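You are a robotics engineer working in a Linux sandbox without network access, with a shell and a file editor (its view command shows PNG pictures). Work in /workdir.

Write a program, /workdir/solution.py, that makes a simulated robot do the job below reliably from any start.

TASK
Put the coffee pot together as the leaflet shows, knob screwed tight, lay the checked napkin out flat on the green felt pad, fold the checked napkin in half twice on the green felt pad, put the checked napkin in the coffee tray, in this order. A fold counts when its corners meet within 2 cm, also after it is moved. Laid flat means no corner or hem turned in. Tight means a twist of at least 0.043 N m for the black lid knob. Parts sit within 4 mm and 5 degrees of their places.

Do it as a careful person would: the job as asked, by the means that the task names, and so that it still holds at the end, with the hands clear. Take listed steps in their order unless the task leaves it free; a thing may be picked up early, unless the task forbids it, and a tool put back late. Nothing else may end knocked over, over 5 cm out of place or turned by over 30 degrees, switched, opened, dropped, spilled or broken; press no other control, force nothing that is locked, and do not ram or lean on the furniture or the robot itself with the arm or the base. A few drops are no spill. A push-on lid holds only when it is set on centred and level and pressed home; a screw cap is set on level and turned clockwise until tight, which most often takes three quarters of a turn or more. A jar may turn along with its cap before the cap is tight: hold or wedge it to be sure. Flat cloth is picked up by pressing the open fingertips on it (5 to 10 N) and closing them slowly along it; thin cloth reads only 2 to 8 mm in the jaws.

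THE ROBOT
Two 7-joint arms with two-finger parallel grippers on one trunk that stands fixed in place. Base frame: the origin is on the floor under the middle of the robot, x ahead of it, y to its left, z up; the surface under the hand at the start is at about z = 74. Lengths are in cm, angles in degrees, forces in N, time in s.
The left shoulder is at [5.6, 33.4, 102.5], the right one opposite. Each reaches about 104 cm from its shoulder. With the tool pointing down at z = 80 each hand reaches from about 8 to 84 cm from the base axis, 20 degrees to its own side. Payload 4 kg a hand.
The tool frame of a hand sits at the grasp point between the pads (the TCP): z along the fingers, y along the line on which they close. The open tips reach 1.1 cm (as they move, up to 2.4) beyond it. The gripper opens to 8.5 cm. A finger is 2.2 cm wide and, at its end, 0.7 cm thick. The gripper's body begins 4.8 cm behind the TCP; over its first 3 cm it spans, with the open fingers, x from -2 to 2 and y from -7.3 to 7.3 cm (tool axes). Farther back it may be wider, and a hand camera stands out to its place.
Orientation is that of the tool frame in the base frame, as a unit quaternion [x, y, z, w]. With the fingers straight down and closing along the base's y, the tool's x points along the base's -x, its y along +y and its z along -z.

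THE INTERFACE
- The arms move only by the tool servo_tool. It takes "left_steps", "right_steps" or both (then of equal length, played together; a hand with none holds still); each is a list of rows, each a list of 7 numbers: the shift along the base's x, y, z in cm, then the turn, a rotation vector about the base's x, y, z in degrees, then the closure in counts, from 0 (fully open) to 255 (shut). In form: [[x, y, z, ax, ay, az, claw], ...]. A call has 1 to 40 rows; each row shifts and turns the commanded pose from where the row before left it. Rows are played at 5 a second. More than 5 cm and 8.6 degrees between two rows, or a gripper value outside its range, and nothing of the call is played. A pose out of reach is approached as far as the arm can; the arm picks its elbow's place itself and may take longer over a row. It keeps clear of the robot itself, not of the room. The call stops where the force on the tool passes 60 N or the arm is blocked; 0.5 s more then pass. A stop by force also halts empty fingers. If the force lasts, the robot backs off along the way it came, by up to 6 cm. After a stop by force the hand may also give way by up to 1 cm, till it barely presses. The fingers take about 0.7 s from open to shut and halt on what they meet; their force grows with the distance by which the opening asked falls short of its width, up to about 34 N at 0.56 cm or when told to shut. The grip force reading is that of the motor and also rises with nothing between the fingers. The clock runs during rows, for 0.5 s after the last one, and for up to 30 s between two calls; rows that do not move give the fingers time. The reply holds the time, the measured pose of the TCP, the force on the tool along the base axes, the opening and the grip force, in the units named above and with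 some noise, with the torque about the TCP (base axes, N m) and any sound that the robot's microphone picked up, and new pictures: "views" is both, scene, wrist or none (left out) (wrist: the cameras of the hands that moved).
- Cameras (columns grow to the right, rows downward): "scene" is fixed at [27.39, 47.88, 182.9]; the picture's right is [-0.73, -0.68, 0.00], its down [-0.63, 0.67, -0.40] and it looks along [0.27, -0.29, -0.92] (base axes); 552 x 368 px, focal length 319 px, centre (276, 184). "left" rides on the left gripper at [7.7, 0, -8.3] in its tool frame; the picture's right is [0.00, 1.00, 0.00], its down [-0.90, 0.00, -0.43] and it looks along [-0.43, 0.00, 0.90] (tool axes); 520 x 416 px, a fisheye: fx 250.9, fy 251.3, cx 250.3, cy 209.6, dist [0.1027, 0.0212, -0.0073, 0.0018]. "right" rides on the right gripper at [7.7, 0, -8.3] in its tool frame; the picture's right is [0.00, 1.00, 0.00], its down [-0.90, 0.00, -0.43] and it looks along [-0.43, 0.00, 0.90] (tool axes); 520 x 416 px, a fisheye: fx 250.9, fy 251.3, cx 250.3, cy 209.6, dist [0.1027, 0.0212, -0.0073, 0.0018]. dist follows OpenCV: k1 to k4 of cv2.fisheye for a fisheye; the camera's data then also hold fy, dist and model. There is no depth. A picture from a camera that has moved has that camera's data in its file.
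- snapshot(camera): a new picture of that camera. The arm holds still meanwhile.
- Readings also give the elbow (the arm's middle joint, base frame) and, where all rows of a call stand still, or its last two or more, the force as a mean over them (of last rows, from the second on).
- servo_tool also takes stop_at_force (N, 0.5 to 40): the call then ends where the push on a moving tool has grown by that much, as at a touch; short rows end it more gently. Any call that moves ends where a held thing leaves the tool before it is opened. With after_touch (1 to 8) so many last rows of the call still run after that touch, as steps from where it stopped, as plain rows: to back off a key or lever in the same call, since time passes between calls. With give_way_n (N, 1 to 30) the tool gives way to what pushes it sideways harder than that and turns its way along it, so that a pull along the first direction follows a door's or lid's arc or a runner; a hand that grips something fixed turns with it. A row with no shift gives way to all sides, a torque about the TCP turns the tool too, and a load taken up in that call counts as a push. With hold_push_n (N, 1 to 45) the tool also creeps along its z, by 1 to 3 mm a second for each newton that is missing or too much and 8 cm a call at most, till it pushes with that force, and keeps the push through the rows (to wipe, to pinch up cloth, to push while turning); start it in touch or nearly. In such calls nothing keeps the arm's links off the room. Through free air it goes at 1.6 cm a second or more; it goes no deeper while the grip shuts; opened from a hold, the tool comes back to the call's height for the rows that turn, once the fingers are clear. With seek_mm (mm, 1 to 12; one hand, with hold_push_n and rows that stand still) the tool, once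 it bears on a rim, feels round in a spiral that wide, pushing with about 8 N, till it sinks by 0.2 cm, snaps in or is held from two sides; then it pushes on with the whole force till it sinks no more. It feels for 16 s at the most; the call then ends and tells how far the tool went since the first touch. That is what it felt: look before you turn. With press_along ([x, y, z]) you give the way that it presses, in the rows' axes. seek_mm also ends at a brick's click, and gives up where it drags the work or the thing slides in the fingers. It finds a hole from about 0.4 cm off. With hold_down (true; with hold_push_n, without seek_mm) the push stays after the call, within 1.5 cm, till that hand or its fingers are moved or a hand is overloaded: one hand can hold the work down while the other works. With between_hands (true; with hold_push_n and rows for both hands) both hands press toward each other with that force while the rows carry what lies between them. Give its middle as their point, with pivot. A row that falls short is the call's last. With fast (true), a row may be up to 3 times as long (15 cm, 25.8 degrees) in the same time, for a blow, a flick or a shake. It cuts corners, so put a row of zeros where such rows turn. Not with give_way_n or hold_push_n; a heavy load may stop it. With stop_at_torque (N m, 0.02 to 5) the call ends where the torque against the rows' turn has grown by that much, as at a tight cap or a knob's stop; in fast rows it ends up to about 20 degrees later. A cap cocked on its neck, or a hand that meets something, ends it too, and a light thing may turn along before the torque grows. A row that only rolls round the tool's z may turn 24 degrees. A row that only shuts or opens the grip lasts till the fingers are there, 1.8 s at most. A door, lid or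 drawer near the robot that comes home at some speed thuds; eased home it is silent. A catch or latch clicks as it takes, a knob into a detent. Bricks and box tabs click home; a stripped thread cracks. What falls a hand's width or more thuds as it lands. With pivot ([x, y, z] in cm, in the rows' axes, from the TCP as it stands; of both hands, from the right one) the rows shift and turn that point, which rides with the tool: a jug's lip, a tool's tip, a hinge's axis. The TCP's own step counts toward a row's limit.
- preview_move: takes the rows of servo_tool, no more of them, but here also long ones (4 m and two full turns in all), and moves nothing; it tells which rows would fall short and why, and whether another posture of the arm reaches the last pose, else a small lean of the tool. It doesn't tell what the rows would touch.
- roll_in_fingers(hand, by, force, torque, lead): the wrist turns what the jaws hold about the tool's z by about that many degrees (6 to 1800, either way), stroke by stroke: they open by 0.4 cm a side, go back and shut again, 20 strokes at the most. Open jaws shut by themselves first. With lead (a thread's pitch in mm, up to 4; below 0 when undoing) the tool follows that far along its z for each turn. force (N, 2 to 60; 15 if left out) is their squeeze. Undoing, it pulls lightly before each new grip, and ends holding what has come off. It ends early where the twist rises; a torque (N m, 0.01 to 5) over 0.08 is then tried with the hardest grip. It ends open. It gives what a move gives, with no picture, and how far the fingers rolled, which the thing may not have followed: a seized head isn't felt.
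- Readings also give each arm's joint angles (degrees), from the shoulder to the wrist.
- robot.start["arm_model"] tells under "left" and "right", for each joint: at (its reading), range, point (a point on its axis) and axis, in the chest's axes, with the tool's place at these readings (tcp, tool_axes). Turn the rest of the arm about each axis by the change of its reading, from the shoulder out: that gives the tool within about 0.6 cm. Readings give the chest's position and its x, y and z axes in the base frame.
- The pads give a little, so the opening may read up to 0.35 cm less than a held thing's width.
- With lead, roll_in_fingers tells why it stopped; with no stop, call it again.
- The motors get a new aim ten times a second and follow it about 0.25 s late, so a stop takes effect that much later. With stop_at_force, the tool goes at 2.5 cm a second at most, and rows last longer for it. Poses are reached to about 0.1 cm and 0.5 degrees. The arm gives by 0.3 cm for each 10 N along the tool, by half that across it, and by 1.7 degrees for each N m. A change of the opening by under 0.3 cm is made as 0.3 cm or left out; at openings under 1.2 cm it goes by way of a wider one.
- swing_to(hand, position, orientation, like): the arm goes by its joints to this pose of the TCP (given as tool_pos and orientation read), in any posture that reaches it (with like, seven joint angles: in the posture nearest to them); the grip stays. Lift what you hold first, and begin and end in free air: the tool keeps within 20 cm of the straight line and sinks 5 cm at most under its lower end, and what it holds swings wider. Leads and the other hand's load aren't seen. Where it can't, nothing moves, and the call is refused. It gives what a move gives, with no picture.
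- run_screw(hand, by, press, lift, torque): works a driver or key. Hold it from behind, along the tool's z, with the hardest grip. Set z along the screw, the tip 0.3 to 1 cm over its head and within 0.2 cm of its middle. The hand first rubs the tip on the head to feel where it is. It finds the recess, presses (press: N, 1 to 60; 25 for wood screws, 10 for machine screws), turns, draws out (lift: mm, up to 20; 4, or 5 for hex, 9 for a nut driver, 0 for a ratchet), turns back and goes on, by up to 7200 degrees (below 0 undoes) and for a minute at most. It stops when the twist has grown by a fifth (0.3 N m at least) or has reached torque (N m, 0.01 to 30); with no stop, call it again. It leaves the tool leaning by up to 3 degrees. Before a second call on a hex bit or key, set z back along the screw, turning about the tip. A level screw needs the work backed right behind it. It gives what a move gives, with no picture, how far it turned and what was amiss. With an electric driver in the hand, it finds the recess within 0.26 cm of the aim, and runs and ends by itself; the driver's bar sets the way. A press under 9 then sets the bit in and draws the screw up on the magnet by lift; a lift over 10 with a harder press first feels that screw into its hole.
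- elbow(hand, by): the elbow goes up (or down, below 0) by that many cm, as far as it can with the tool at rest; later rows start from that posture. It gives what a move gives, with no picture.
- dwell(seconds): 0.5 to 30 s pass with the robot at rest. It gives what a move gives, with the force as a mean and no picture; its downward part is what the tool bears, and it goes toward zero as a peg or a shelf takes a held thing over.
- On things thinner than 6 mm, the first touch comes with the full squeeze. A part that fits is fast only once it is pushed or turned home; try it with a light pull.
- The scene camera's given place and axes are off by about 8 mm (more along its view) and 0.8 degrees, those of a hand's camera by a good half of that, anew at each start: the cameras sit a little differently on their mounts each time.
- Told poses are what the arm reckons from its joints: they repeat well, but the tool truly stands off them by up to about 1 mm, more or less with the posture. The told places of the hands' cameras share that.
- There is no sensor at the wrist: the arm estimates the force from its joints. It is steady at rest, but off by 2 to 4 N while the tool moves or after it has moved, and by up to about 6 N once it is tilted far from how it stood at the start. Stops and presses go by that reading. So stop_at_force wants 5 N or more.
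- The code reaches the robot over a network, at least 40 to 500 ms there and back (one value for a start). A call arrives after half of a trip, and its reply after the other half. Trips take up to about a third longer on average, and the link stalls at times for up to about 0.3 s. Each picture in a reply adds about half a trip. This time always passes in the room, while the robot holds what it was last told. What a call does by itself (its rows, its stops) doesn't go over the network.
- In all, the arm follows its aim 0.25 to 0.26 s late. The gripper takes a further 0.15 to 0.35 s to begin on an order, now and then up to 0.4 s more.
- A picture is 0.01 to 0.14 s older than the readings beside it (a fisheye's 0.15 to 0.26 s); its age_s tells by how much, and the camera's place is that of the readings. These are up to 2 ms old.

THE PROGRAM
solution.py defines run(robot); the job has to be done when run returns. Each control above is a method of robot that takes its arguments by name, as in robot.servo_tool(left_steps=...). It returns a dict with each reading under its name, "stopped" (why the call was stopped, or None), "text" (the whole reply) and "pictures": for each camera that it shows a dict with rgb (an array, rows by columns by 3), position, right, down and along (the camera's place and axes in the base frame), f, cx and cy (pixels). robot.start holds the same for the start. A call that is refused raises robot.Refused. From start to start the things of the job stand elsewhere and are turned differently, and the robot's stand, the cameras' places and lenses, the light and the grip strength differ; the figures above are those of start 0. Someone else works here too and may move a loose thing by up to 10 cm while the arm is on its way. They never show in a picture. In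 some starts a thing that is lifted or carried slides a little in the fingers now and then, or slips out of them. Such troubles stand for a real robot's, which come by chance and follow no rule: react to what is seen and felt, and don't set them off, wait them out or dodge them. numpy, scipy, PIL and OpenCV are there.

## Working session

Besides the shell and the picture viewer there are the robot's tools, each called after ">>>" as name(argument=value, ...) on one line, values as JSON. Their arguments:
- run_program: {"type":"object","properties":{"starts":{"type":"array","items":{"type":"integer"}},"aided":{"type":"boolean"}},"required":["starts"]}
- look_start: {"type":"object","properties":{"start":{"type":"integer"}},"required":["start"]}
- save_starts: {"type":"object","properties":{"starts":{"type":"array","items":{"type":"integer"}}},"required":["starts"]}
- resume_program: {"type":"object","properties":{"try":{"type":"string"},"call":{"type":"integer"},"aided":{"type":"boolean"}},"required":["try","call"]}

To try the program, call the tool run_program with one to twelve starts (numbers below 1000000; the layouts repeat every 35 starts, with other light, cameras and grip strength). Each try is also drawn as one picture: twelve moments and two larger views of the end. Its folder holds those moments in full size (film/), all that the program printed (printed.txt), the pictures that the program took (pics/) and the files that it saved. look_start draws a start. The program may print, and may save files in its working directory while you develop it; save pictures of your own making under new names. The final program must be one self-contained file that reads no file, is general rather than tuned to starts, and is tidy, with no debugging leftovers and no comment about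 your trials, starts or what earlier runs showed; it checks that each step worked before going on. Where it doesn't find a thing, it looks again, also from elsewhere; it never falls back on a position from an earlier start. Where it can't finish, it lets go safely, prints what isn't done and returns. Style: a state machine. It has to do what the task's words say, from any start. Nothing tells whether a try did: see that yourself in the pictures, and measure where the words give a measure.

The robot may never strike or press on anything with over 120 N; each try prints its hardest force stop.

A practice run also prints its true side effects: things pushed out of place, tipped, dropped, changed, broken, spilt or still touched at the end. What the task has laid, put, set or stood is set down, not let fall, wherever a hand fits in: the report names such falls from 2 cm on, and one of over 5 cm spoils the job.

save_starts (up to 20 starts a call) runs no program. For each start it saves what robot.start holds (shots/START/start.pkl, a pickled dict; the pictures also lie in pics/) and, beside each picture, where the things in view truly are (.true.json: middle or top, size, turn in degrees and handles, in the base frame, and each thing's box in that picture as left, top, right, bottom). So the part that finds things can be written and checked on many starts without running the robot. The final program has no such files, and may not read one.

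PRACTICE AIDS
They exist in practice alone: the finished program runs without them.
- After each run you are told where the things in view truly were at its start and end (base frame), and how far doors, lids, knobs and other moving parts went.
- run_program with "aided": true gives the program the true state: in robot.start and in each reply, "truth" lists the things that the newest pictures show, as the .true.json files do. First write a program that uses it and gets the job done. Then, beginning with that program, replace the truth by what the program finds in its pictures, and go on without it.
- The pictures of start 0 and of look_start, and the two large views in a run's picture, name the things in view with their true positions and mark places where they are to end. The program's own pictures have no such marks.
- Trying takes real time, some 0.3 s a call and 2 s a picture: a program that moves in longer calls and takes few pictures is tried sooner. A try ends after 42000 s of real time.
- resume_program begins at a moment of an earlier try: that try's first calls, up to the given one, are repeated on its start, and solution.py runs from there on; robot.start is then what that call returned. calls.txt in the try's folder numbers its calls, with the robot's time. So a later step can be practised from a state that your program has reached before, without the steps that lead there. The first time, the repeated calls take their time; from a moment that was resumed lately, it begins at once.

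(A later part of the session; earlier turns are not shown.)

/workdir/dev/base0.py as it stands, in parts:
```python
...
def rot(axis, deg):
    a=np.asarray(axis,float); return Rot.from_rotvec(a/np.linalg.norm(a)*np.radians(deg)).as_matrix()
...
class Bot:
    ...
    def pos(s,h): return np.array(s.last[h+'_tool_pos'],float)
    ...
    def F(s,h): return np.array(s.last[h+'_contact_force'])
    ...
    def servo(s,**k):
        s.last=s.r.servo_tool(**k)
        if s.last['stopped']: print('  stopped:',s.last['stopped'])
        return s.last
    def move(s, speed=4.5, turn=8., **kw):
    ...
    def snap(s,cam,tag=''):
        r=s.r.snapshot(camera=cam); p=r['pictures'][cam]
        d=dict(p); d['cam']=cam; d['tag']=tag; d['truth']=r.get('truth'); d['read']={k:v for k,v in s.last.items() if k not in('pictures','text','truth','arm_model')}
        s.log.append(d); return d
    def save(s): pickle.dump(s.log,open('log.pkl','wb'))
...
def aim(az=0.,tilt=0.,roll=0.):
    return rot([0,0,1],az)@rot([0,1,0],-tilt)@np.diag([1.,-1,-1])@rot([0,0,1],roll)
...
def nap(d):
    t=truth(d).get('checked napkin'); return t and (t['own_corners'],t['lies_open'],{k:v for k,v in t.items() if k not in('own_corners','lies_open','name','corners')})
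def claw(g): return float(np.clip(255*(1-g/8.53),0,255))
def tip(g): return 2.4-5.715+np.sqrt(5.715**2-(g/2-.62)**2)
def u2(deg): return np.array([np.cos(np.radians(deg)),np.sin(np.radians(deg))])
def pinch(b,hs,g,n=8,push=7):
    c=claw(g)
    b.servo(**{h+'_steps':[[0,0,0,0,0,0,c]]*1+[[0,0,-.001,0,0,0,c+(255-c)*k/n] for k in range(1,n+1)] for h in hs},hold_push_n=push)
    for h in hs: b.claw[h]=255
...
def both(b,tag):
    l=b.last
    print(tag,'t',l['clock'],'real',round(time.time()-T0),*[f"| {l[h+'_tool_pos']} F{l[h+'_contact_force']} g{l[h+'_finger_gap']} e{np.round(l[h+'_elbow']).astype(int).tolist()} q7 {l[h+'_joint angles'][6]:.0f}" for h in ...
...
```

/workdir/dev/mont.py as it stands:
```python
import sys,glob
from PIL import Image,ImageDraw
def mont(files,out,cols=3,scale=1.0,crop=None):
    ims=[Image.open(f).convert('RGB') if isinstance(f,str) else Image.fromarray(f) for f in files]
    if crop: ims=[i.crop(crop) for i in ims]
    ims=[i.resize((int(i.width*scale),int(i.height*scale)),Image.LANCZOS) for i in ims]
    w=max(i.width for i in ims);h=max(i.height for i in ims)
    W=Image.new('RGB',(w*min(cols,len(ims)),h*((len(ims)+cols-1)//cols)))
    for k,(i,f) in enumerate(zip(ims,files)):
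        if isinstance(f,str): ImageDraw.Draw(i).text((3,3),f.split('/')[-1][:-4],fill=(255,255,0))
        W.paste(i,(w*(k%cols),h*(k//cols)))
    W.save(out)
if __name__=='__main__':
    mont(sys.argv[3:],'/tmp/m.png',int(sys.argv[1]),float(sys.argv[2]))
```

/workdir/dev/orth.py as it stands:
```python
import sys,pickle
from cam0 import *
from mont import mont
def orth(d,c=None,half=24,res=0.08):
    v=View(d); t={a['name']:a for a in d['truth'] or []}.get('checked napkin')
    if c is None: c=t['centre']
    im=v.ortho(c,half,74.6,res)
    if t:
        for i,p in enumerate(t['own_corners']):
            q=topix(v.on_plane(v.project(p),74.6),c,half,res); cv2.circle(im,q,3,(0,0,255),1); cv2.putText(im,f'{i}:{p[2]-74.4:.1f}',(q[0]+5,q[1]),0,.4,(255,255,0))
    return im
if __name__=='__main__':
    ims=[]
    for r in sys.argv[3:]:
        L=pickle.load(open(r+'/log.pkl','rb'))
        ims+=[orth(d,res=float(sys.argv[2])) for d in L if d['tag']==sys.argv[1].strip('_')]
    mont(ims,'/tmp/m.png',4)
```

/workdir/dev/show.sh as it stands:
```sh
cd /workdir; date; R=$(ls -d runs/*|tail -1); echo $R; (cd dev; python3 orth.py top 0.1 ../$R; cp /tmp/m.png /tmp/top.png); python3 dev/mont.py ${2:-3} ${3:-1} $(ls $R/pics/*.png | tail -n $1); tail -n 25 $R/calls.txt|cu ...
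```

View /tmp/m.png

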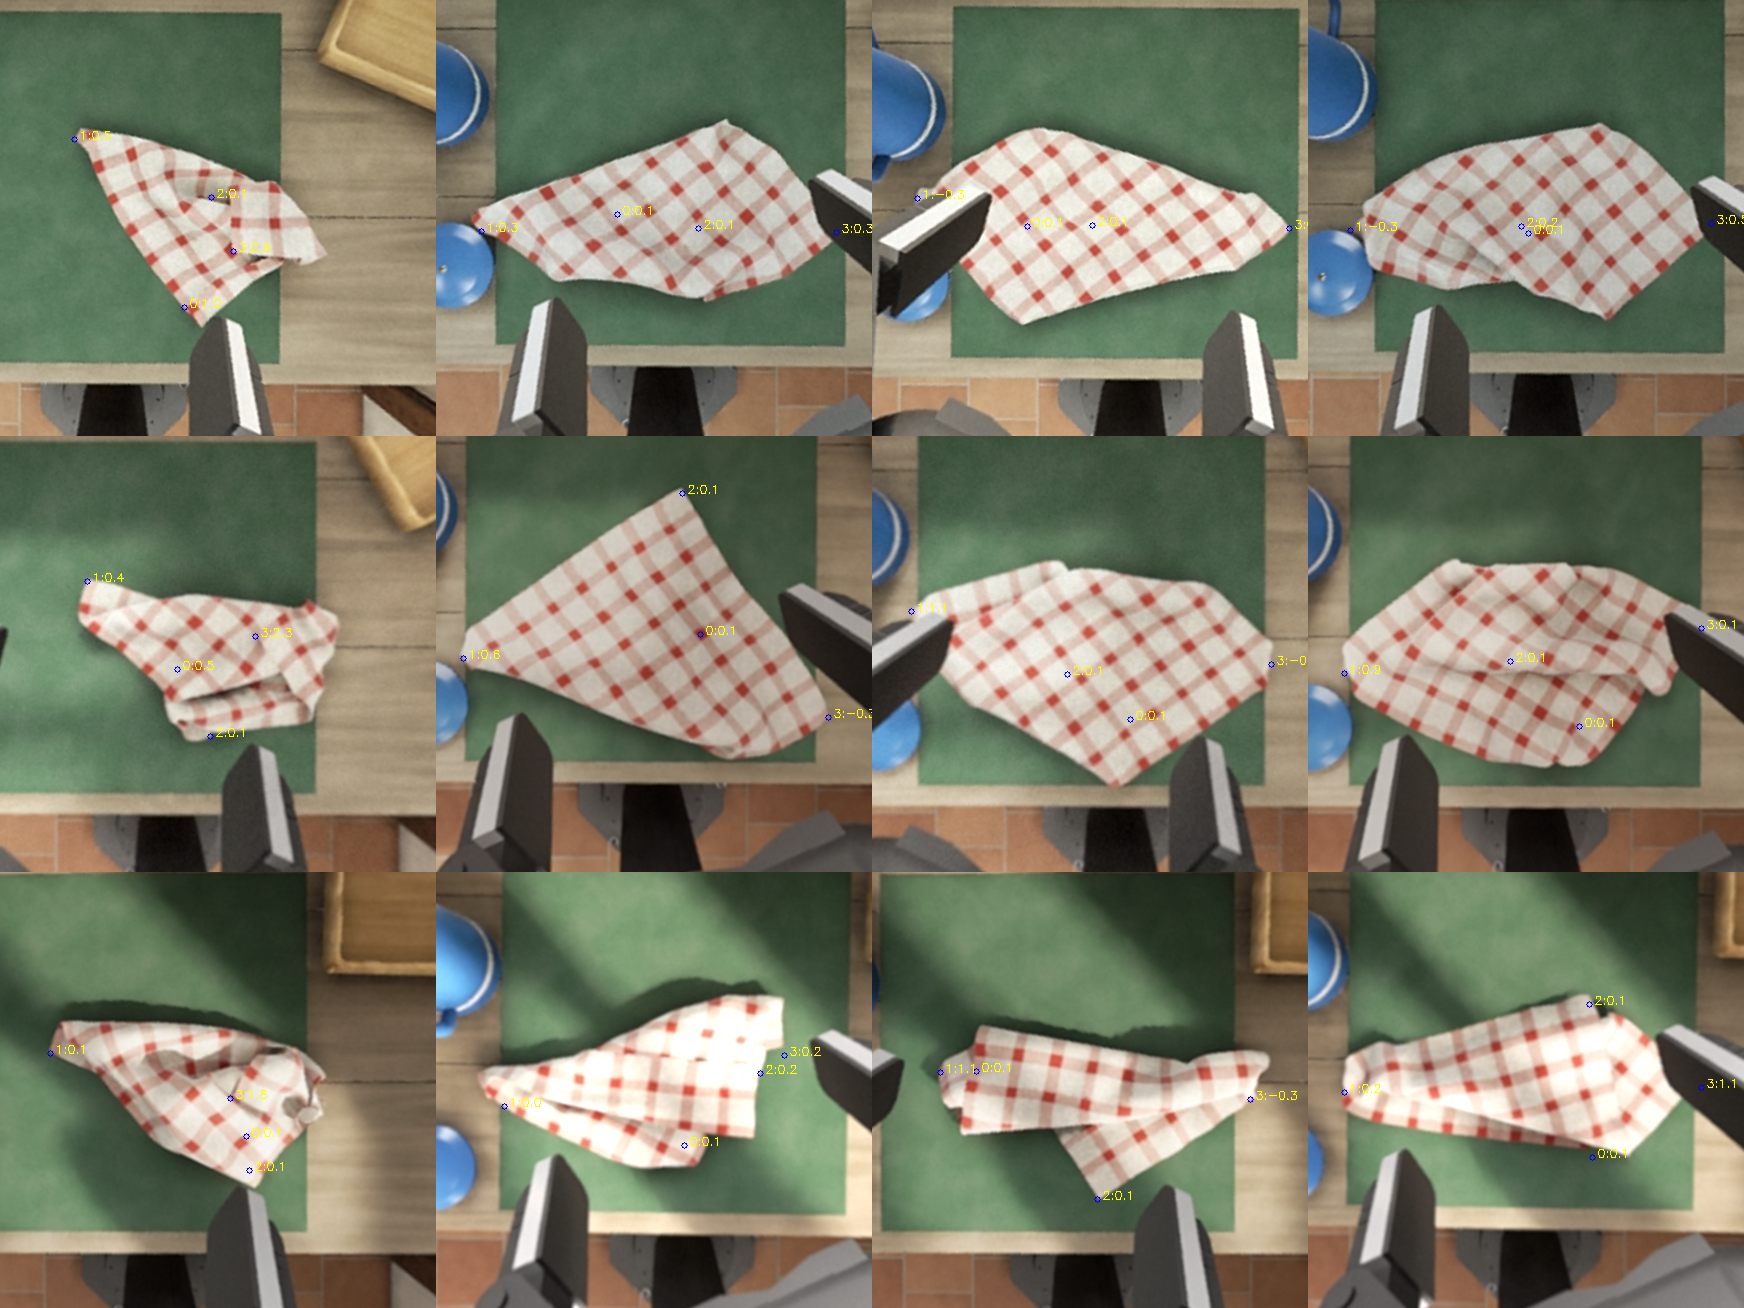

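```bash
cd /workdir; cat runs/008_start6/calls.txt | head -15 | xargs; cat >> dev/base0.py <<'E'
def pinchpose(c,bis,outer=-.4,g=4.2,roll=3,side=1,lat=0,tilt=0,z=74.6):
    u=np.r_[u2(bis),0]; v=np.r_[u2(bis+90),0]; p=np.r_[c[:2],z]+u*(outer+g/2)+v*lat
    R=rot(v,-roll)@aim(bis+90*side,tilt)
    return p-R[:,2]*tip(g)+[0,0,1.1*abs(np.sin(np.radians(tilt)))],R
def pinch2(b,P,g,push=7):
    b.move(**{h:[(p+[0,0,7],R,claw(g)),(p+[0,0,1],R),(p+[0,0,-.05],R)] for h,(p,R) in P.items()})
    pinch(b,list(P),g,6,push); both(b,'pinch')
HS=('left','right')
def look(b,px,py,h='right'):
    sg=1 if h=='right' else -1; o='left' if h=='right' else 'right'
    b.move(**{o:[([45,py+sg*33,105],aim(0,20),0)],h:[([px+0,py,106],aim(0,32),0)]})
    d=b.snap(h,'top'); print(nap(d)); return d
E
cat > dev/e6.py <<'E'
def run(robot):
    b=Bot(robot); px,py=58,5.3
    b.move(right=([48,-15,98],aim(0),0),left=([60,15,100],aim(-50),0))
    pinch2(b,{'left':pinchpose([68.4,.9],170,side=1),'right':pinchpose([43.6,-15.4],78,side=-1)},4.2)
    RL,RR=aim(-45,20),aim(45,20)
    b.move(left=[([55,py+5,92],aim(-70,10)),([44,py+11.5,109],RL)],right=[([45,py-14,92],aim(20,10)),([44,py-11.5,109],RR)],speed=4); both(b,'up')
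    for k in range(6):
        b.servo(left_steps=[[0,.3,0,0,0,0,255]],right_steps=[[0,-.3,0,0,0,0,255]]); both(b,'stretch')
        if b.F('right')[1]-b.F('left')[1]>8: break
    print(nap(b.snap('left')))
    yl=b.pos('left')[1]-.2; yr=b.pos('right')[1]+.2
    path=[(40,106),(70,77.8)]
    b.move(left=[([x,yl,z],None) for x,z in path],right=[([x,yr,z],None) for x,z in path],speed=3); both(b,'laid')
    print(nap(b.snap('left'))); b.snap('right')
    b.move(**{h:[(b.pos(h)+[0,0,.01],None,claw(4)),(b.pos(h)+[0,0,.02],None),(b.pos(h)+[0,0,.03],None),(b.pos(h)+[0,0,.04],None),(b.pos(h)+[0,0,15],None)] for h in HS})
    look(b,px,py)
    b.save()
E
cat dev/base0.py dev/e6.py > solution.py
```

```text
1 8.2 s swing_to 2 16.6 s swing_to 3 19.6 s servo_tool 4 26.1 s servo_tool 5 31.1 s servo_tool 6 35.9 s servo_tool 7 40.6 s servo_tool 8 40.7 s snapshot 9 43.8 s servo_tool 10 46.7 s servo_tool 11 51.1 s servo_tool 12 56.5 s servo_tool 13 61.5 s servo_tool 14 61.6 s snapshot 15 65.1 s servo_tool
```

>>> resume_program(try="008_start6", call=13, aided=true)

```text
start 6: the program ran to its end; ended at 90 s after 17 calls; force stops 0; side effects: none; picture: runs/009_start6/film.png
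truly, at the start (base frame, cm): blue enamel pot middle [65.7, 30.9, 80.0], turned -23.0 degrees; filter chamber middle [64.2, 56.2, 78.0], turned -9.0 degrees; coffee tamper middle [59.9, 45.7, 76.7], turned 90.0 degrees; water sieve middle [45.4, 42.1, 74.9], turned -94.0 degrees; enamel lid middle [45.1, 28.4, 75.5], turned -84.0 degrees; black lid knob middle [46.5, 54.9, 75.1], turned 83.0 degrees; checked napkin middle [48.2, -25.6, 76.1], its own corners [[44.6, -15.5, 74.1], [42.4, -24.4, 76.1], [49.9, -27.5, 78.4], [50.7, -18.9, 75.2]], 19% lying open; green felt pad top [58.0, 5.3, 74.4], turned -90.0 degrees; coffee tray top [82.0, -27.7, 74.5], turned -59.0 degrees
truly, at the end (base frame, cm): blue enamel pot middle [65.7, 30.9, 80.0], turned -23.0 degrees; filter chamber middle [64.2, 56.2, 78.0], turned -9.0 degrees; coffee tamper middle [59.9, 45.7, 76.7], turned 90.0 degrees; water sieve middle [45.4, 42.1, 74.9], turned -94.0 degrees; enamel lid middle [45.1, 28.4, 75.5], turned -84.0 degrees; black lid knob middle [46.5, 54.9, 75.1], turned 83.0 degrees; checked napkin middle [57.3, 3.6, 74.7], its own corners [[43.2, -13.0, 75.6], [46.8, 16.1, 75.0], [71.4, 19.3, 74.5], [72.9, -9.4, 74.5]], 92% lying open; green felt pad top [58.0, 5.3, 74.4], turned -90.0 degrees; coffee tray top [82.0, -27.7, 74.5], turned -59.0 degrees; leaflet middle [92.6, 14.2, 87.3], turned -96.0 degrees
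pinch t 71.9 real 207 | [66.76, 0.79, 76.87] F[-1.4, 0.0, 7.1] g0.15 e[44, 19, 115] q7 66 | [44.18, -13.99, 76.96] F[0.9, -0.1, 4.7] g0.19 e[32, -26, 135] q7 -47
up t 75.0 real 219 | [44.05, 17.06, 108.33] F[-2.0, 0.0, -2.5] g0.03 e[7, 34, 145] q7 33 | [43.8, -6.11, 108.67] F[-2.5, -1.0, -2.6] g0.19 e[13, -33, 144] q7 8
stretch t 75.8 real 222 | [44.05, 17.34, 108.33] F[-2.1, -0.1, -1.1] g0.03 e[7, 34, 145] q7 33 | [43.82, -6.39, 108.7] F[-2.8, -0.7, -2.1] g0.19 e[12, -33, 144] q7 8
stretch t 76.7 real 225 | [44.02, 17.6, 108.31] F[-2.8, -0.4, -0.2] g0.03 e[7, 34, 144] q7 34 | [43.75, -6.71, 108.68] F[-1.3, 0.0, -1.5] g0.19 e[12, -33, 144] q7 9
stretch t 77.5 real 228 | [44.06, 17.97, 108.32] F[-2.2, -0.4, -0.3] g0.03 e[7, 34, 144] q7 35 | [43.78, -7.03, 108.67] F[-1.5, 0.8, -1.3] g0.19 e[12, -33, 144] q7 10
stretch t 78.4 real 231 | [44.08, 18.23, 108.31] F[-2.1, -0.1, -0.8] g0.03 e[7, 34, 144] q7 35 | [43.8, -7.3, 108.67] F[-1.3, 0.3, -0.9] g0.19 e[12, -33, 144] q7 10
stretch t 79.2 real 235 | [44.01, 18.6, 108.33] F[-1.3, -0.5, -0.8] g0.03 e[7, 34, 144] q7 36 | [43.78, -7.64, 108.66] F[-2.1, 1.1, -0.2] g0.19 e[12, -33, 144] q7 11
stretch t 80.1 real 238 | [44.03, 18.88, 108.31] F[-0.5, 0.3, -1.7] g0.03 e[7, 34, 145] q7 37 | [43.75, -7.9, 108.68] F[-1.4, -0.2, 0.0] g0.19 e[12, -33, 144] q7 11
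([[40.6, -11.4, 79.3], [45.8, 15.3, 76.0], [44.5, 19.0, 105.4], [45.2, -7.6, 104.9]], 0.16, {'centre': [44.1, 3.3, 92.4], 'top_z': 108.2})
laid t 84.2 real 258 | [70.05, 18.65, 77.89] F[-1.8, 1.1, -1.3] g0.03 e[40, 35, 127] q7 38 | [70.07, -7.73, 77.79] F[-3.2, -1.2, -1.3] g0.19 e[41, -30, 125] q7 16
([[43.2, -13.0, 75.6], [46.8, 16.1, 75.0], [72.0, 18.1, 75.0], [71.8, -7.7, 74.5]], 0.89, {'centre': [57.4, 3.6, 74.8], 'top_z': 77.2})
([[43.2, -13.0, 75.6], [46.8, 16.1, 75.0], [71.4, 19.3, 74.5], [72.9, -9.4, 74.5]], 0.92, {'centre': [57.3, 3.6, 74.7], 'top_z': 76.2})
```

```bash
bash /workdir/dev/show.sh 4 4 0.9 2>/dev/null
```

```text
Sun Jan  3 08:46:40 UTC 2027
runs/009_start6
6 35.9 servo|7 40.6 servo|8 40.7 snaps|9 43.8 servo|10 46.7 serv|11 51.1 serv|12 56.5 serv|13 61.5 serv|14 64.3 serv|15 67.7 serv|16 71.9 serv|17 75.0 serv|18 75.8 serv|19 76.7 serv|20 77.5 serv|21 78.4 serv|22 79.2 serv|23 80.1 serv|24 80.2 snap|25 84.2 serv|26 84.3 snap|27 84.5 snap|28 87.5 serv|29 89.9 serv|30 90.0 snap|
```

View /tmp/m.png

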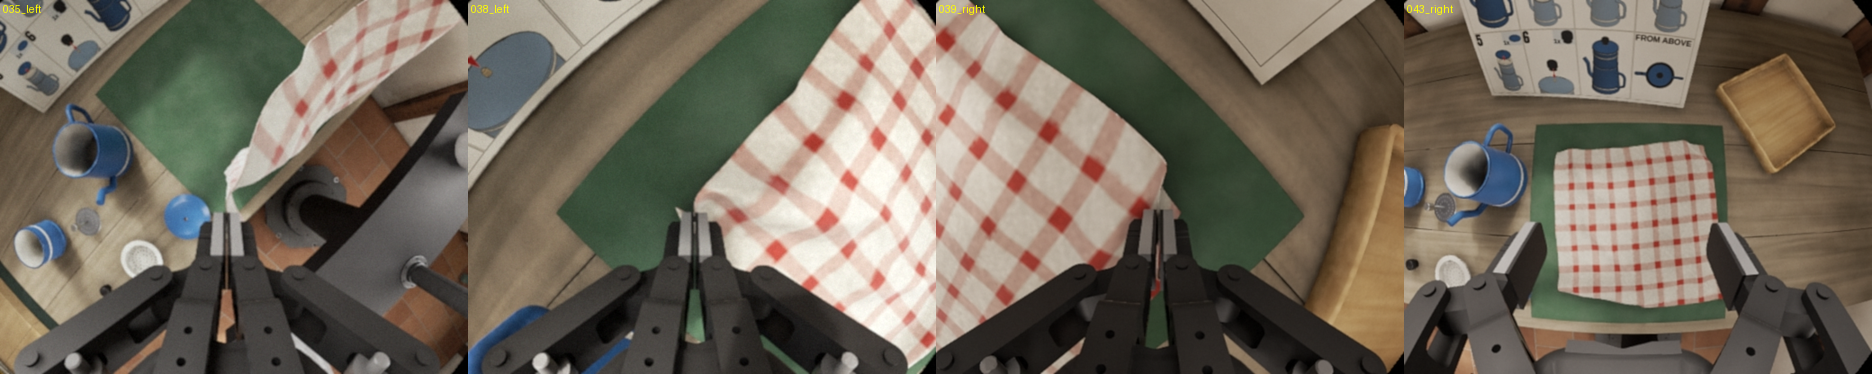

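```bash
cd /workdir/dev; python3 orth.py top 0.055 ../runs/009*
```

```text
(no output)
```

View /tmp/m.png

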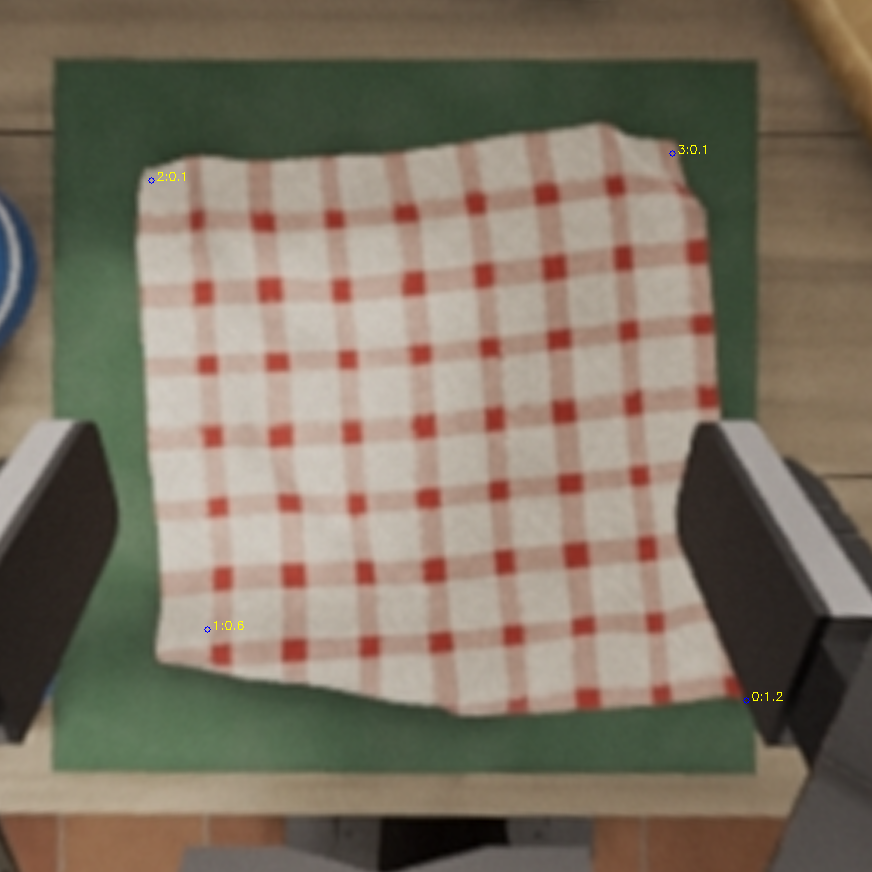

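```bash
cd /workdir; cat >> dev/base0.py <<'E'
def release(b,hs,g=4,up=10):
    b.move(**{h:[(b.pos(h)+[0,0,.01],None,claw(g)),(b.pos(h)+[0,0,.02],None),(b.pos(h)+[0,0,.03],None),(b.pos(h)+[0,0,up],None)] for h in hs})
def look(b,px,py,h='right'):
    sg=1 if h=='right' else -1; o='left' if h=='right' else 'right'
    b.move(**{o:[([45,py+sg*33,105],aim(0,20),0)],h:[([px-14,py,104],aim(0,15),0)]})
    d=b.snap(h,'top'); print(nap(d)); return d
E
cat > dev/e6.py <<'E'
def run(robot):
    b=Bot(robot); px,py=58,5.3
    RL,RR=aim(-45,20),aim(45,20)
    b.move(left=[([41,py+13.2,111],RL)],right=[([41,py-13.2,111],RR)],speed=2)
    b.servo(left_steps=[[0,.2,0,0,0,0,255]]*6,right_steps=[[0,-.2,0,0,0,0,255]]*6,stop_at_force=5); both(b,'stretch')
    yl=b.pos('left')[1]-.2; yr=b.pos('right')[1]+.2
    path=[(42,108),(70,81)]
    b.move(left=[([x,yl,z],RL) for x,z in path],right=[([x,yr,z],RR) for x,z in path],speed=3); both(b,'laid')
    release(b,HS)
    look(b,px,py)
    b.save()
E
cat dev/base0.py dev/e6.py > solution.py
```

```text
(no output)
```

>>> resume_program(try="009_start6", call=20, aided=true)

```text
start 6: the program ran to its end; ended at 91 s after 6 calls; force stops 0; side effects: none; picture: runs/010_start6/film.png
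truly, at the start (base frame, cm): blue enamel pot middle [65.7, 30.9, 80.0], turned -23.0 degrees; filter chamber middle [64.2, 56.2, 78.0], turned -9.0 degrees; coffee tamper middle [59.9, 45.7, 76.7], turned 90.0 degrees; water sieve middle [45.4, 42.1, 74.9], turned -94.0 degrees; enamel lid middle [45.1, 28.4, 75.5], turned -84.0 degrees; black lid knob middle [46.5, 54.9, 75.1], turned 83.0 degrees; checked napkin middle [48.2, -25.6, 76.1], its own corners [[44.6, -15.5, 74.1], [42.4, -24.4, 76.1], [49.9, -27.5, 78.4], [50.7, -18.9, 75.2]], 19% lying open; green felt pad top [58.0, 5.3, 74.4], turned -90.0 degrees; coffee tray top [82.0, -27.7, 74.5], turned -59.0 degrees
truly, at the end (base frame, cm): blue enamel pot middle [65.7, 30.9, 80.0], turned -23.0 degrees; filter chamber middle [64.2, 56.2, 78.0], turned -9.0 degrees; coffee tamper middle [59.9, 45.7, 76.7], turned 90.0 degrees; water sieve middle [45.4, 42.1, 74.9], turned -94.0 degrees; enamel lid middle [45.1, 28.4, 75.5], turned -84.0 degrees; black lid knob middle [46.5, 54.9, 75.1], turned 83.0 degrees; checked napkin middle [59.5, 3.6, 74.6], its own corners [[44.9, -12.7, 75.5], [44.2, 16.8, 74.8], [73.8, 19.2, 74.5], [75.1, -9.1, 74.5]], 95% lying open; green felt pad top [58.0, 5.3, 74.4], turned -90.0 degrees; coffee tray top [82.0, -27.7, 74.5], turned -59.0 degrees
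stretch t 80.6 real 67 | [40.96, 19.67, 110.98] F[-1.2, -0.3, -1.2] g0.03 e[3, 33, 144] q7 39 | [41.01, -9.03, 110.96] F[-0.8, 0.7, -1.4] g0.19 e[8, -34, 144] q7 15
laid t 84.4 real 85 | [69.96, 19.41, 80.93] F[-1.7, 0.6, -2.6] g0.03 e[39, 35, 129] q7 38 | [69.97, -8.85, 80.95] F[-2.1, -0.4, -1.2] g0.19 e[40, -31, 127] q7 20
([[44.9, -12.7, 75.5], [44.2, 16.8, 74.8], [73.8, 19.2, 74.5], [75.1, -9.1, 74.5]], 0.95, {'centre': [59.5, 3.6, 74.6], 'top_z': 76.0})
```

```bash
bash /workdir/dev/show.sh 1 2>/dev/null | tail -c 150
```

```text
7 serv|16 71.9 serv|17 75.0 serv|18 75.8 serv|19 76.7 serv|20 77.5 serv|21 78.8 serv|22 80.6 serv|23 84.4 serv|24 87.6 serv|25 90.6 serv|26 90.8 snap|
```

View /tmp/top.png

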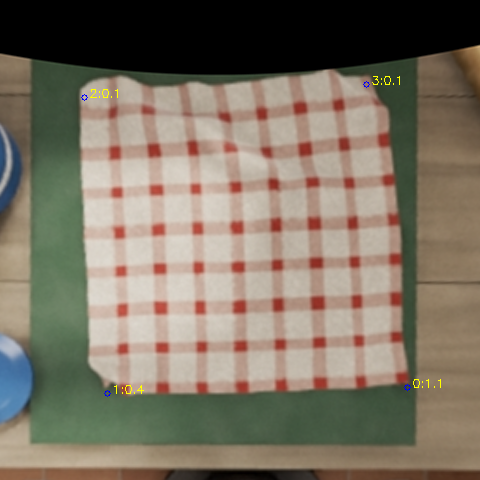

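```bash
cd /workdir; cat > dev/e7.py <<'E'
def run(robot):
    b=Bot(robot); px,py=58,5.3
    def closeup(h,c,az,tilt=35):
        R=aim(az,tilt); al=R@np.array([-.432,0,.902]); p=np.r_[c,75]-17*al-R@np.array([7.7,0,-8.3])
        b.move(**{h:[(p+[0,0,5],R,0),(p,R,0)]}); print(nap(b.snap(h)))
    def stroke(h,c,bis,side,d0=7,d1=-1.5,z=None,push=3):
        u=np.r_[u2(bis),0]; R=aim(bis+90*side); p=np.r_[c,77.05 if z is None else z]+u*d0
        b.move(**{h:[(p+[0,0,5],R,255),(p+[0,0,1],R),(p,R)]})
        n=8; rows=[[*map(float,u*(d1-d0)/n),0,0,0,255]]*n
        if z is None: b.servo(**{h+'_steps':rows},hold_push_n=push)
        else: b.servo(**{h+'_steps':rows})
        both(b,'stroke')
        b.move(**{h:(b.pos(h)+[0,0,5],None)})
    closeup('right',[75,-9],45); closeup('right',[45,-12],0)
    stroke('right',[76.2,-11],135,-1,z=77.25)
    closeup('right',[75,-9],45)
    stroke('right',[44.5,-13],45,-1)
    closeup('right',[45,-12],0)
    b.move(right=([45,-30,100],aim(0,20)))
    closeup('left',[45,16],-30); closeup('left',[74,19],-30)
    stroke('left',[43.7,18.7],-45,1,z=77.25)
    closeup('left',[45,16],-30)
    look(b,px+5,py)
    b.save()
E
cat dev/base0.py dev/e7.py > solution.py
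```

```text
(no output)
```

>>> resume_program(try="010_start6", call=25, aided=true)

```text
start 6: the program ran to its end; ended at 142 s after 26 calls; force stops 0; side effects: none; picture: runs/011_start6/film.png
truly, at the start (base frame, cm): blue enamel pot middle [65.7, 30.9, 80.0], turned -23.0 degrees; filter chamber middle [64.2, 56.2, 78.0], turned -9.0 degrees; coffee tamper middle [59.9, 45.7, 76.7], turned 90.0 degrees; water sieve middle [45.4, 42.1, 74.9], turned -94.0 degrees; enamel lid middle [45.1, 28.4, 75.5], turned -84.0 degrees; black lid knob middle [46.5, 54.9, 75.1], turned 83.0 degrees; checked napkin middle [48.2, -25.6, 76.1], its own corners [[44.6, -15.5, 74.1], [42.4, -24.4, 76.1], [49.9, -27.5, 78.4], [50.7, -18.9, 75.2]], 19% lying open; green felt pad top [58.0, 5.3, 74.4], turned -90.0 degrees; coffee tray top [82.0, -27.7, 74.5], turned -59.0 degrees
truly, at the end (base frame, cm): blue enamel pot middle [59.8, 30.2, 80.0], turned -43.0 degrees; filter chamber middle [64.2, 56.2, 78.0], turned -9.0 degrees; coffee tamper middle [59.9, 45.7, 76.7], turned 90.0 degrees; water sieve middle [45.4, 42.1, 74.9], turned -94.0 degrees; enamel lid middle [45.1, 28.4, 75.5], turned -84.0 degrees; black lid knob middle [46.5, 54.9, 75.1], turned 83.0 degrees; checked napkin middle [49.6, 4.1, 74.4], its own corners [[36.2, -13.6, 74.5], [34.3, 16.5, 71.6], [62.6, 21.3, 74.5], [66.4, -8.7, 74.5]], 96% lying open; green felt pad top [58.0, 5.3, 74.4], turned -90.0 degrees; coffee tray top [82.0, -27.7, 74.5], turned -59.0 degrees
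([[44.9, -12.7, 75.5], [44.2, 16.8, 74.8], [73.8, 19.2, 74.5], [75.1, -9.1, 74.5]], 0.95, {'centre': [59.5, 3.6, 74.6], 'top_z': 76.0})
([[44.9, -12.7, 75.5], [44.2, 16.8, 74.8], [73.8, 19.2, 74.5], [75.1, -9.1, 74.5]], 0.95, {'centre': [59.5, 3.6, 74.6], 'top_z': 76.0})
stroke t 103.0 real 54 | [45.06, 38.23, 105.0] F[-0.8, 0.4, -2.6] g8.53 e[5, 33, 145] q7 13 | [75.86, -10.93, 77.33] F[-0.8, 0.4, 0.1] g0.0 e[46, -21, 106] q7 28
([[44.9, -12.7, 75.5], [44.2, 16.8, 74.8], [73.8, 19.2, 74.5], [75.4, -10.3, 74.5]], 0.97, {'centre': [59.6, 3.5, 74.6], 'top_z': 75.6})
stroke t 114.5 real 68 | [45.07, 38.21, 104.99] F[0.1, 1.3, -2.0] g8.53 e[5, 33, 145] q7 13 | [43.37, -13.95, 76.92] F[0.5, 2.2, 3.7] g0.0 e[24, -8, 132] q7 -27
([[38.8, -18.4, 74.8], [38.9, 11.5, 74.8], [68.7, 13.6, 74.5], [69.6, -16.2, 74.1]], 0.99, {'centre': [54.0, -2.2, 74.5], 'top_z': 75.6})
([[38.8, -18.4, 74.8], [38.9, 11.5, 74.8], [68.7, 13.6, 74.5], [69.6, -16.2, 74.1]], 0.99, {'centre': [54.0, -2.2, 74.5], 'top_z': 75.6})
([[38.8, -18.4, 74.8], [38.9, 11.5, 74.8], [68.7, 13.6, 74.5], [69.6, -16.2, 74.1]], 0.99, {'centre': [54.0, -2.2, 74.5], 'top_z': 75.6})
stroke t 134.9 real 95 | [42.71, 19.19, 76.84] F[4.4, -3.4, 23.0] g0.0 e[39, 47, 124] q7 48 | [44.96, -30.11, 100.01] F[-0.7, -1.0, -2.1] g8.53 e[7, -33, 145] q7 -5
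([[36.2, -13.6, 74.5], [34.3, 16.5, 71.6], [62.6, 21.3, 74.5], [66.4, -8.7, 74.5]], 0.96, {'centre': [49.6, 4.1, 74.4], 'top_z': 75.5})
([[36.2, -13.6, 74.5], [34.3, 16.5, 71.6], [62.6, 21.3, 74.5], [66.4, -8.7, 74.5]], 0.96, {'centre': [49.6, 4.1, 74.4], 'top_z': 75.5})
```

```bash
bash /workdir/dev/show.sh 8 4 .9 2>/dev/null | head -2
```

```text
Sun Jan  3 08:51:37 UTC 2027
runs/011_start6
```

View /tmp/m.png

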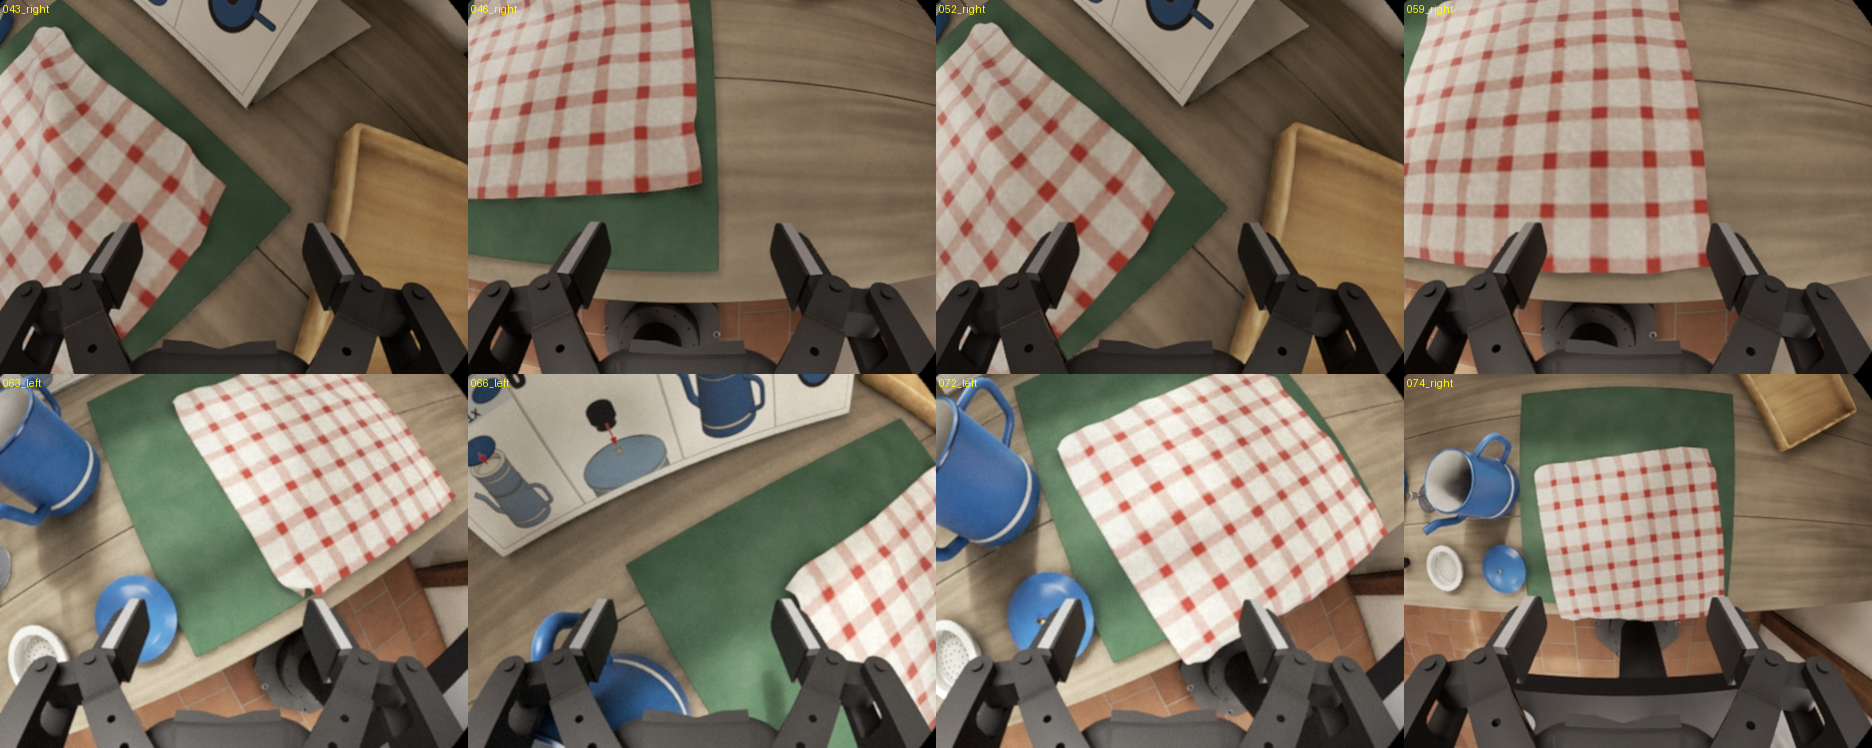

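```bash
cd /workdir; sed -n 24,36p runs/011_start6/calls.txt | xargs; cat >> dev/base0.py <<'E'
def stroke(b,S,z,d0=7,d1=-1.5):
    W={}
    for h,(c,bis,side) in S.items():
        u=np.r_[u2(bis),0]; R=aim(bis+90*side); p=np.r_[c[:2],z]+u*d0; q=np.r_[c[:2],z]+u*d1
        W[h]=[(p+[0,0,5],R,255),(p+[0,0,1],R)]+[(p+(q-p)*k/6,R) for k in range(7)]+[(q+[0,0,5],R)]
    b.move(**W)
E
cat > dev/e8.py <<'E'
def run(robot):
    b=Bot(robot); px,py=58,5.3
    src={'left':np.array([43.9,18.2]),'right':np.array([44.6,-13])}; dst={'left':np.array([74.6,20.1]),'right':np.array([75.9,-10.9])}
    bis={'left':-43,'right':47}; side={'left':1,'right':-1}
    b.move(right=(b.pos('right')+[-10,0,8],None))
    pinch2(b,{h:pinchpose(src[h],bis[h],side=side[h]) for h in HS},4.2)
    W={}
    for h in HS:
        p=b.pos(h); q=np.r_[dst[h]+u2(184-bis[h])*3.3,78.5]; m=(p+q)/2; m[2]=76.8+13
        W[h]=[(m,aim(bis[h]+45*side[h])),(q,aim(bis[h]))]
    b.move(**W,speed=2.5); both(b,'over')
    print(nap(b.snap('left'))); b.snap('right')
    release(b,HS,up=6)
    print(nap(b.snap('left'))); b.snap('right')
    stroke(b,{h:(dst[h],184-bis[h],side[h]) for h in HS},77.5)
    print(nap(b.snap('left'))); b.snap('right')
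    b.move(**{h:(b.pos(h)+[-5,0,15],None) for h in HS})
    look(b,px+8,py)
    b.save()
E
cat dev/base0.py dev/e8.py > solution.py
```

```text
24 87.6 s servo_tool 25 90.6 s servo_tool 26 93.5 s servo_tool 27 93.6 s snapshot 28 96.6 s servo_tool 29 96.7 s snapshot 30 100.8 s servo_tool 31 103.0 s servo_tool 32 105.5 s servo_tool 33 108.4 s servo_tool 34 108.6 s snapshot 35 112.2 s servo_tool 36 114.5 s servo_tool
```

>>> resume_program(try="011_start6", call=33, aided=true)

```text
start 6: the program ran to its end; ended at 134 s after 15 calls; force stops 0; side effects: none; picture: runs/012_start6/film.png
truly, at the start (base frame, cm): blue enamel pot middle [65.7, 30.9, 80.0], turned -23.0 degrees; filter chamber middle [64.2, 56.2, 78.0], turned -9.0 degrees; coffee tamper middle [59.9, 45.7, 76.7], turned 90.0 degrees; water sieve middle [45.4, 42.1, 74.9], turned -94.0 degrees; enamel lid middle [45.1, 28.4, 75.5], turned -84.0 degrees; black lid knob middle [46.5, 54.9, 75.1], turned 83.0 degrees; checked napkin middle [48.2, -25.6, 76.1], its own corners [[44.6, -15.5, 74.1], [42.4, -24.4, 76.1], [49.9, -27.5, 78.4], [50.7, -18.9, 75.2]], 19% lying open; green felt pad top [58.0, 5.3, 74.4], turned -90.0 degrees; coffee tray top [82.0, -27.7, 74.5], turned -59.0 degrees
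truly, at the end (base frame, cm): blue enamel pot middle [65.7, 30.9, 80.0], turned -23.0 degrees; filter chamber middle [64.2, 56.2, 78.0], turned -9.0 degrees; coffee tamper middle [59.9, 45.7, 76.7], turned 90.0 degrees; water sieve middle [45.4, 42.1, 74.9], turned -94.0 degrees; enamel lid middle [45.1, 28.4, 75.5], turned -84.0 degrees; black lid knob middle [46.5, 54.9, 75.1], turned 83.0 degrees; checked napkin middle [61.6, 6.5, 74.8], its own corners [[58.2, -6.3, 74.6], [54.5, 22.4, 75.6], [77.6, 19.2, 74.4], [72.3, -10.5, 74.5]], 76% lying open; green felt pad top [58.0, 5.3, 74.4], turned -90.0 degrees; coffee tray top [82.0, -27.7, 74.5], turned -59.0 degrees
pinch t 118.7 real 39 | [45.23, 16.86, 76.86] F[-0.4, -1.6, 8.2] g0.19 e[31, 26, 136] q7 -73 | [45.82, -11.6, 76.95] F[0.1, 0.8, 7.7] g0.12 e[24, -9, 132] q7 -27
  stopped: stopped in row 8 (right hand): the held thing left the tool; the commanded pose is now the measured one
over t 120.9 real 47 | [58.24, 17.54, 89.01] F[-0.5, 0.2, -0.5] g0.19 e[33, 30, 134] q7 -31 | [59.15, -10.47, 89.06] F[-1.9, 0.4, -0.2] g0.0 e[30, -13, 131] q7 -3
([[58.4, -6.2, 74.6], [57.6, 17.5, 87.8], [77.2, 19.3, 74.5], [72.4, -10.3, 74.5]], 0.69, {'centre': [62.0, 6.1, 76.2], 'top_z': 87.8})
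([[58.2, -6.3, 74.6], [54.5, 22.4, 75.6], [77.2, 19.3, 74.5], [72.3, -10.3, 74.5]], 0.76, {'centre': [61.5, 6.5, 74.8], 'top_z': 77.5})
([[58.2, -6.3, 74.6], [54.5, 22.4, 75.6], [77.6, 19.2, 74.4], [72.3, -10.5, 74.5]], 0.76, {'centre': [61.6, 6.5, 74.8], 'top_z': 77.5})
([[58.2, -6.3, 74.6], [54.5, 22.4, 75.6], [77.6, 19.2, 74.4], [72.3, -10.5, 74.5]], 0.76, {'centre': [61.6, 6.5, 74.8], 'top_z': 77.5})
```

```bash
bash /workdir/dev/show.sh 7 4 .9 2>/dev/null | head -2; cd /workdir; python3 dev/mont.py 4 .9 $(ls runs/012*/pics/*png | tail -7) /tmp/top.png
```

```text
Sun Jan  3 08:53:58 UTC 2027
runs/012_start6
```

View /tmp/m.png

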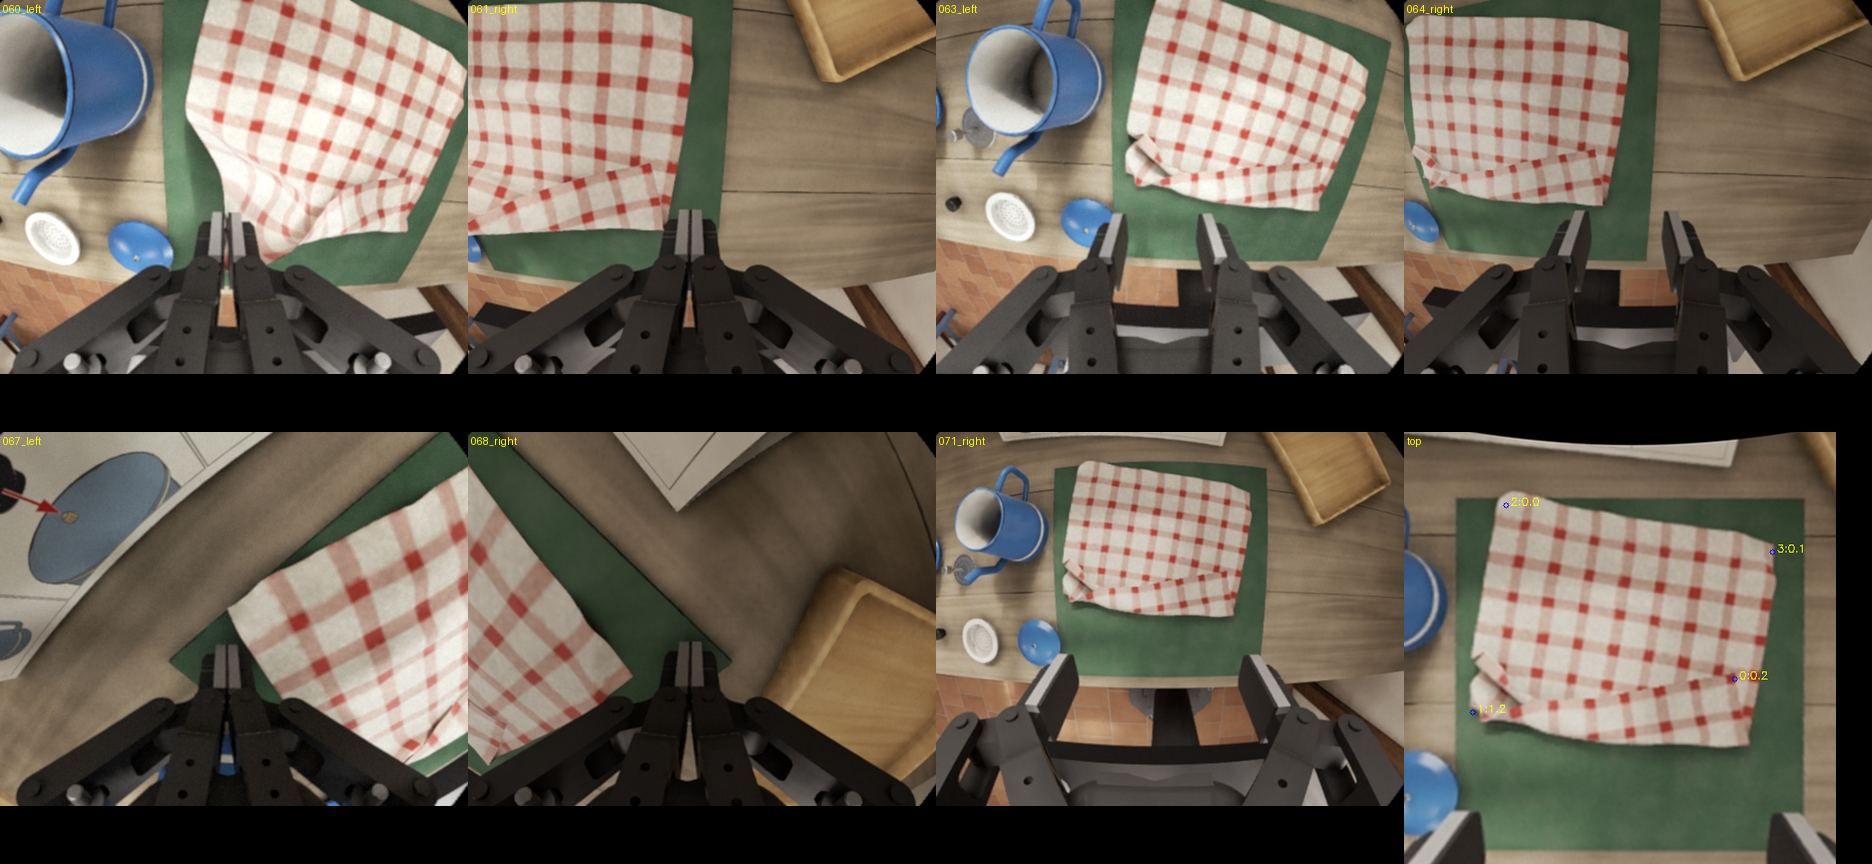

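```bash
cd /workdir; cat > dev/e8.py <<'E'
def run(robot):
    b=Bot(robot); px,py=58,5.3
    src={'left':np.array([43.7,18.6]),'right':np.array([44.6,-13])}; dst={'left':np.array([74.6,20.1]),'right':np.array([75.9,-10.9])}
    bis={'left':-43,'right':47}; side={'left':1,'right':-1}
    b.move(right=(b.pos('right')+[-10,0,8],None))
    g=5
    pinch2(b,{'left':pinchpose(src['left'],-88,side=1,lat=1.5,g=g),'right':pinchpose(src['right'],2,side=1,lat=1.5,g=g)},g)
    print(nap(b.snap('left'))); b.snap('right')
    W={}
    for h,back in (('left',2.5),('right',4.3)):
        p=b.pos(h); q=np.r_[dst[h][0]-back,p[1]+1.5,78.5]; m=(p+q)/2; m[2]=76.8+13
        W[h]=[(m,None),(q,None)]
    b.move(**W,speed=2.5); both(b,'over')
    print(nap(b.snap('left'))); b.snap('right')
    release(b,HS,up=6)
    print(nap(b.snap('left'))); b.snap('right')
    stroke(b,{h:(dst[h],184-bis[h],side[h]) for h in HS},77.5)
    b.move(**{h:(b.pos(h)+[-5,0,15],None) for h in HS})
    look(b,px+8,py)
    b.save()
E
cat > dev/show.sh <<'E'
cd /workdir; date; R=$(ls -d runs/*|tail -1); echo $R; (cd dev; python3 orth.py top 0.1 ../$R; cp /tmp/m.png /tmp/top.png); python3 dev/mont.py ${2:-4} ${3:-.8} $(ls $R/pics/*.png | tail -n $(($1+1))|head -n $1) /tmp/top.png; tail -n 8 $R/calls.txt|cut -d' ' -f1,2,4|cut -c1-12|tr '\n' '|'
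E
cat dev/base0.py dev/e8.py > solution.py
```

```text
(no output)
```

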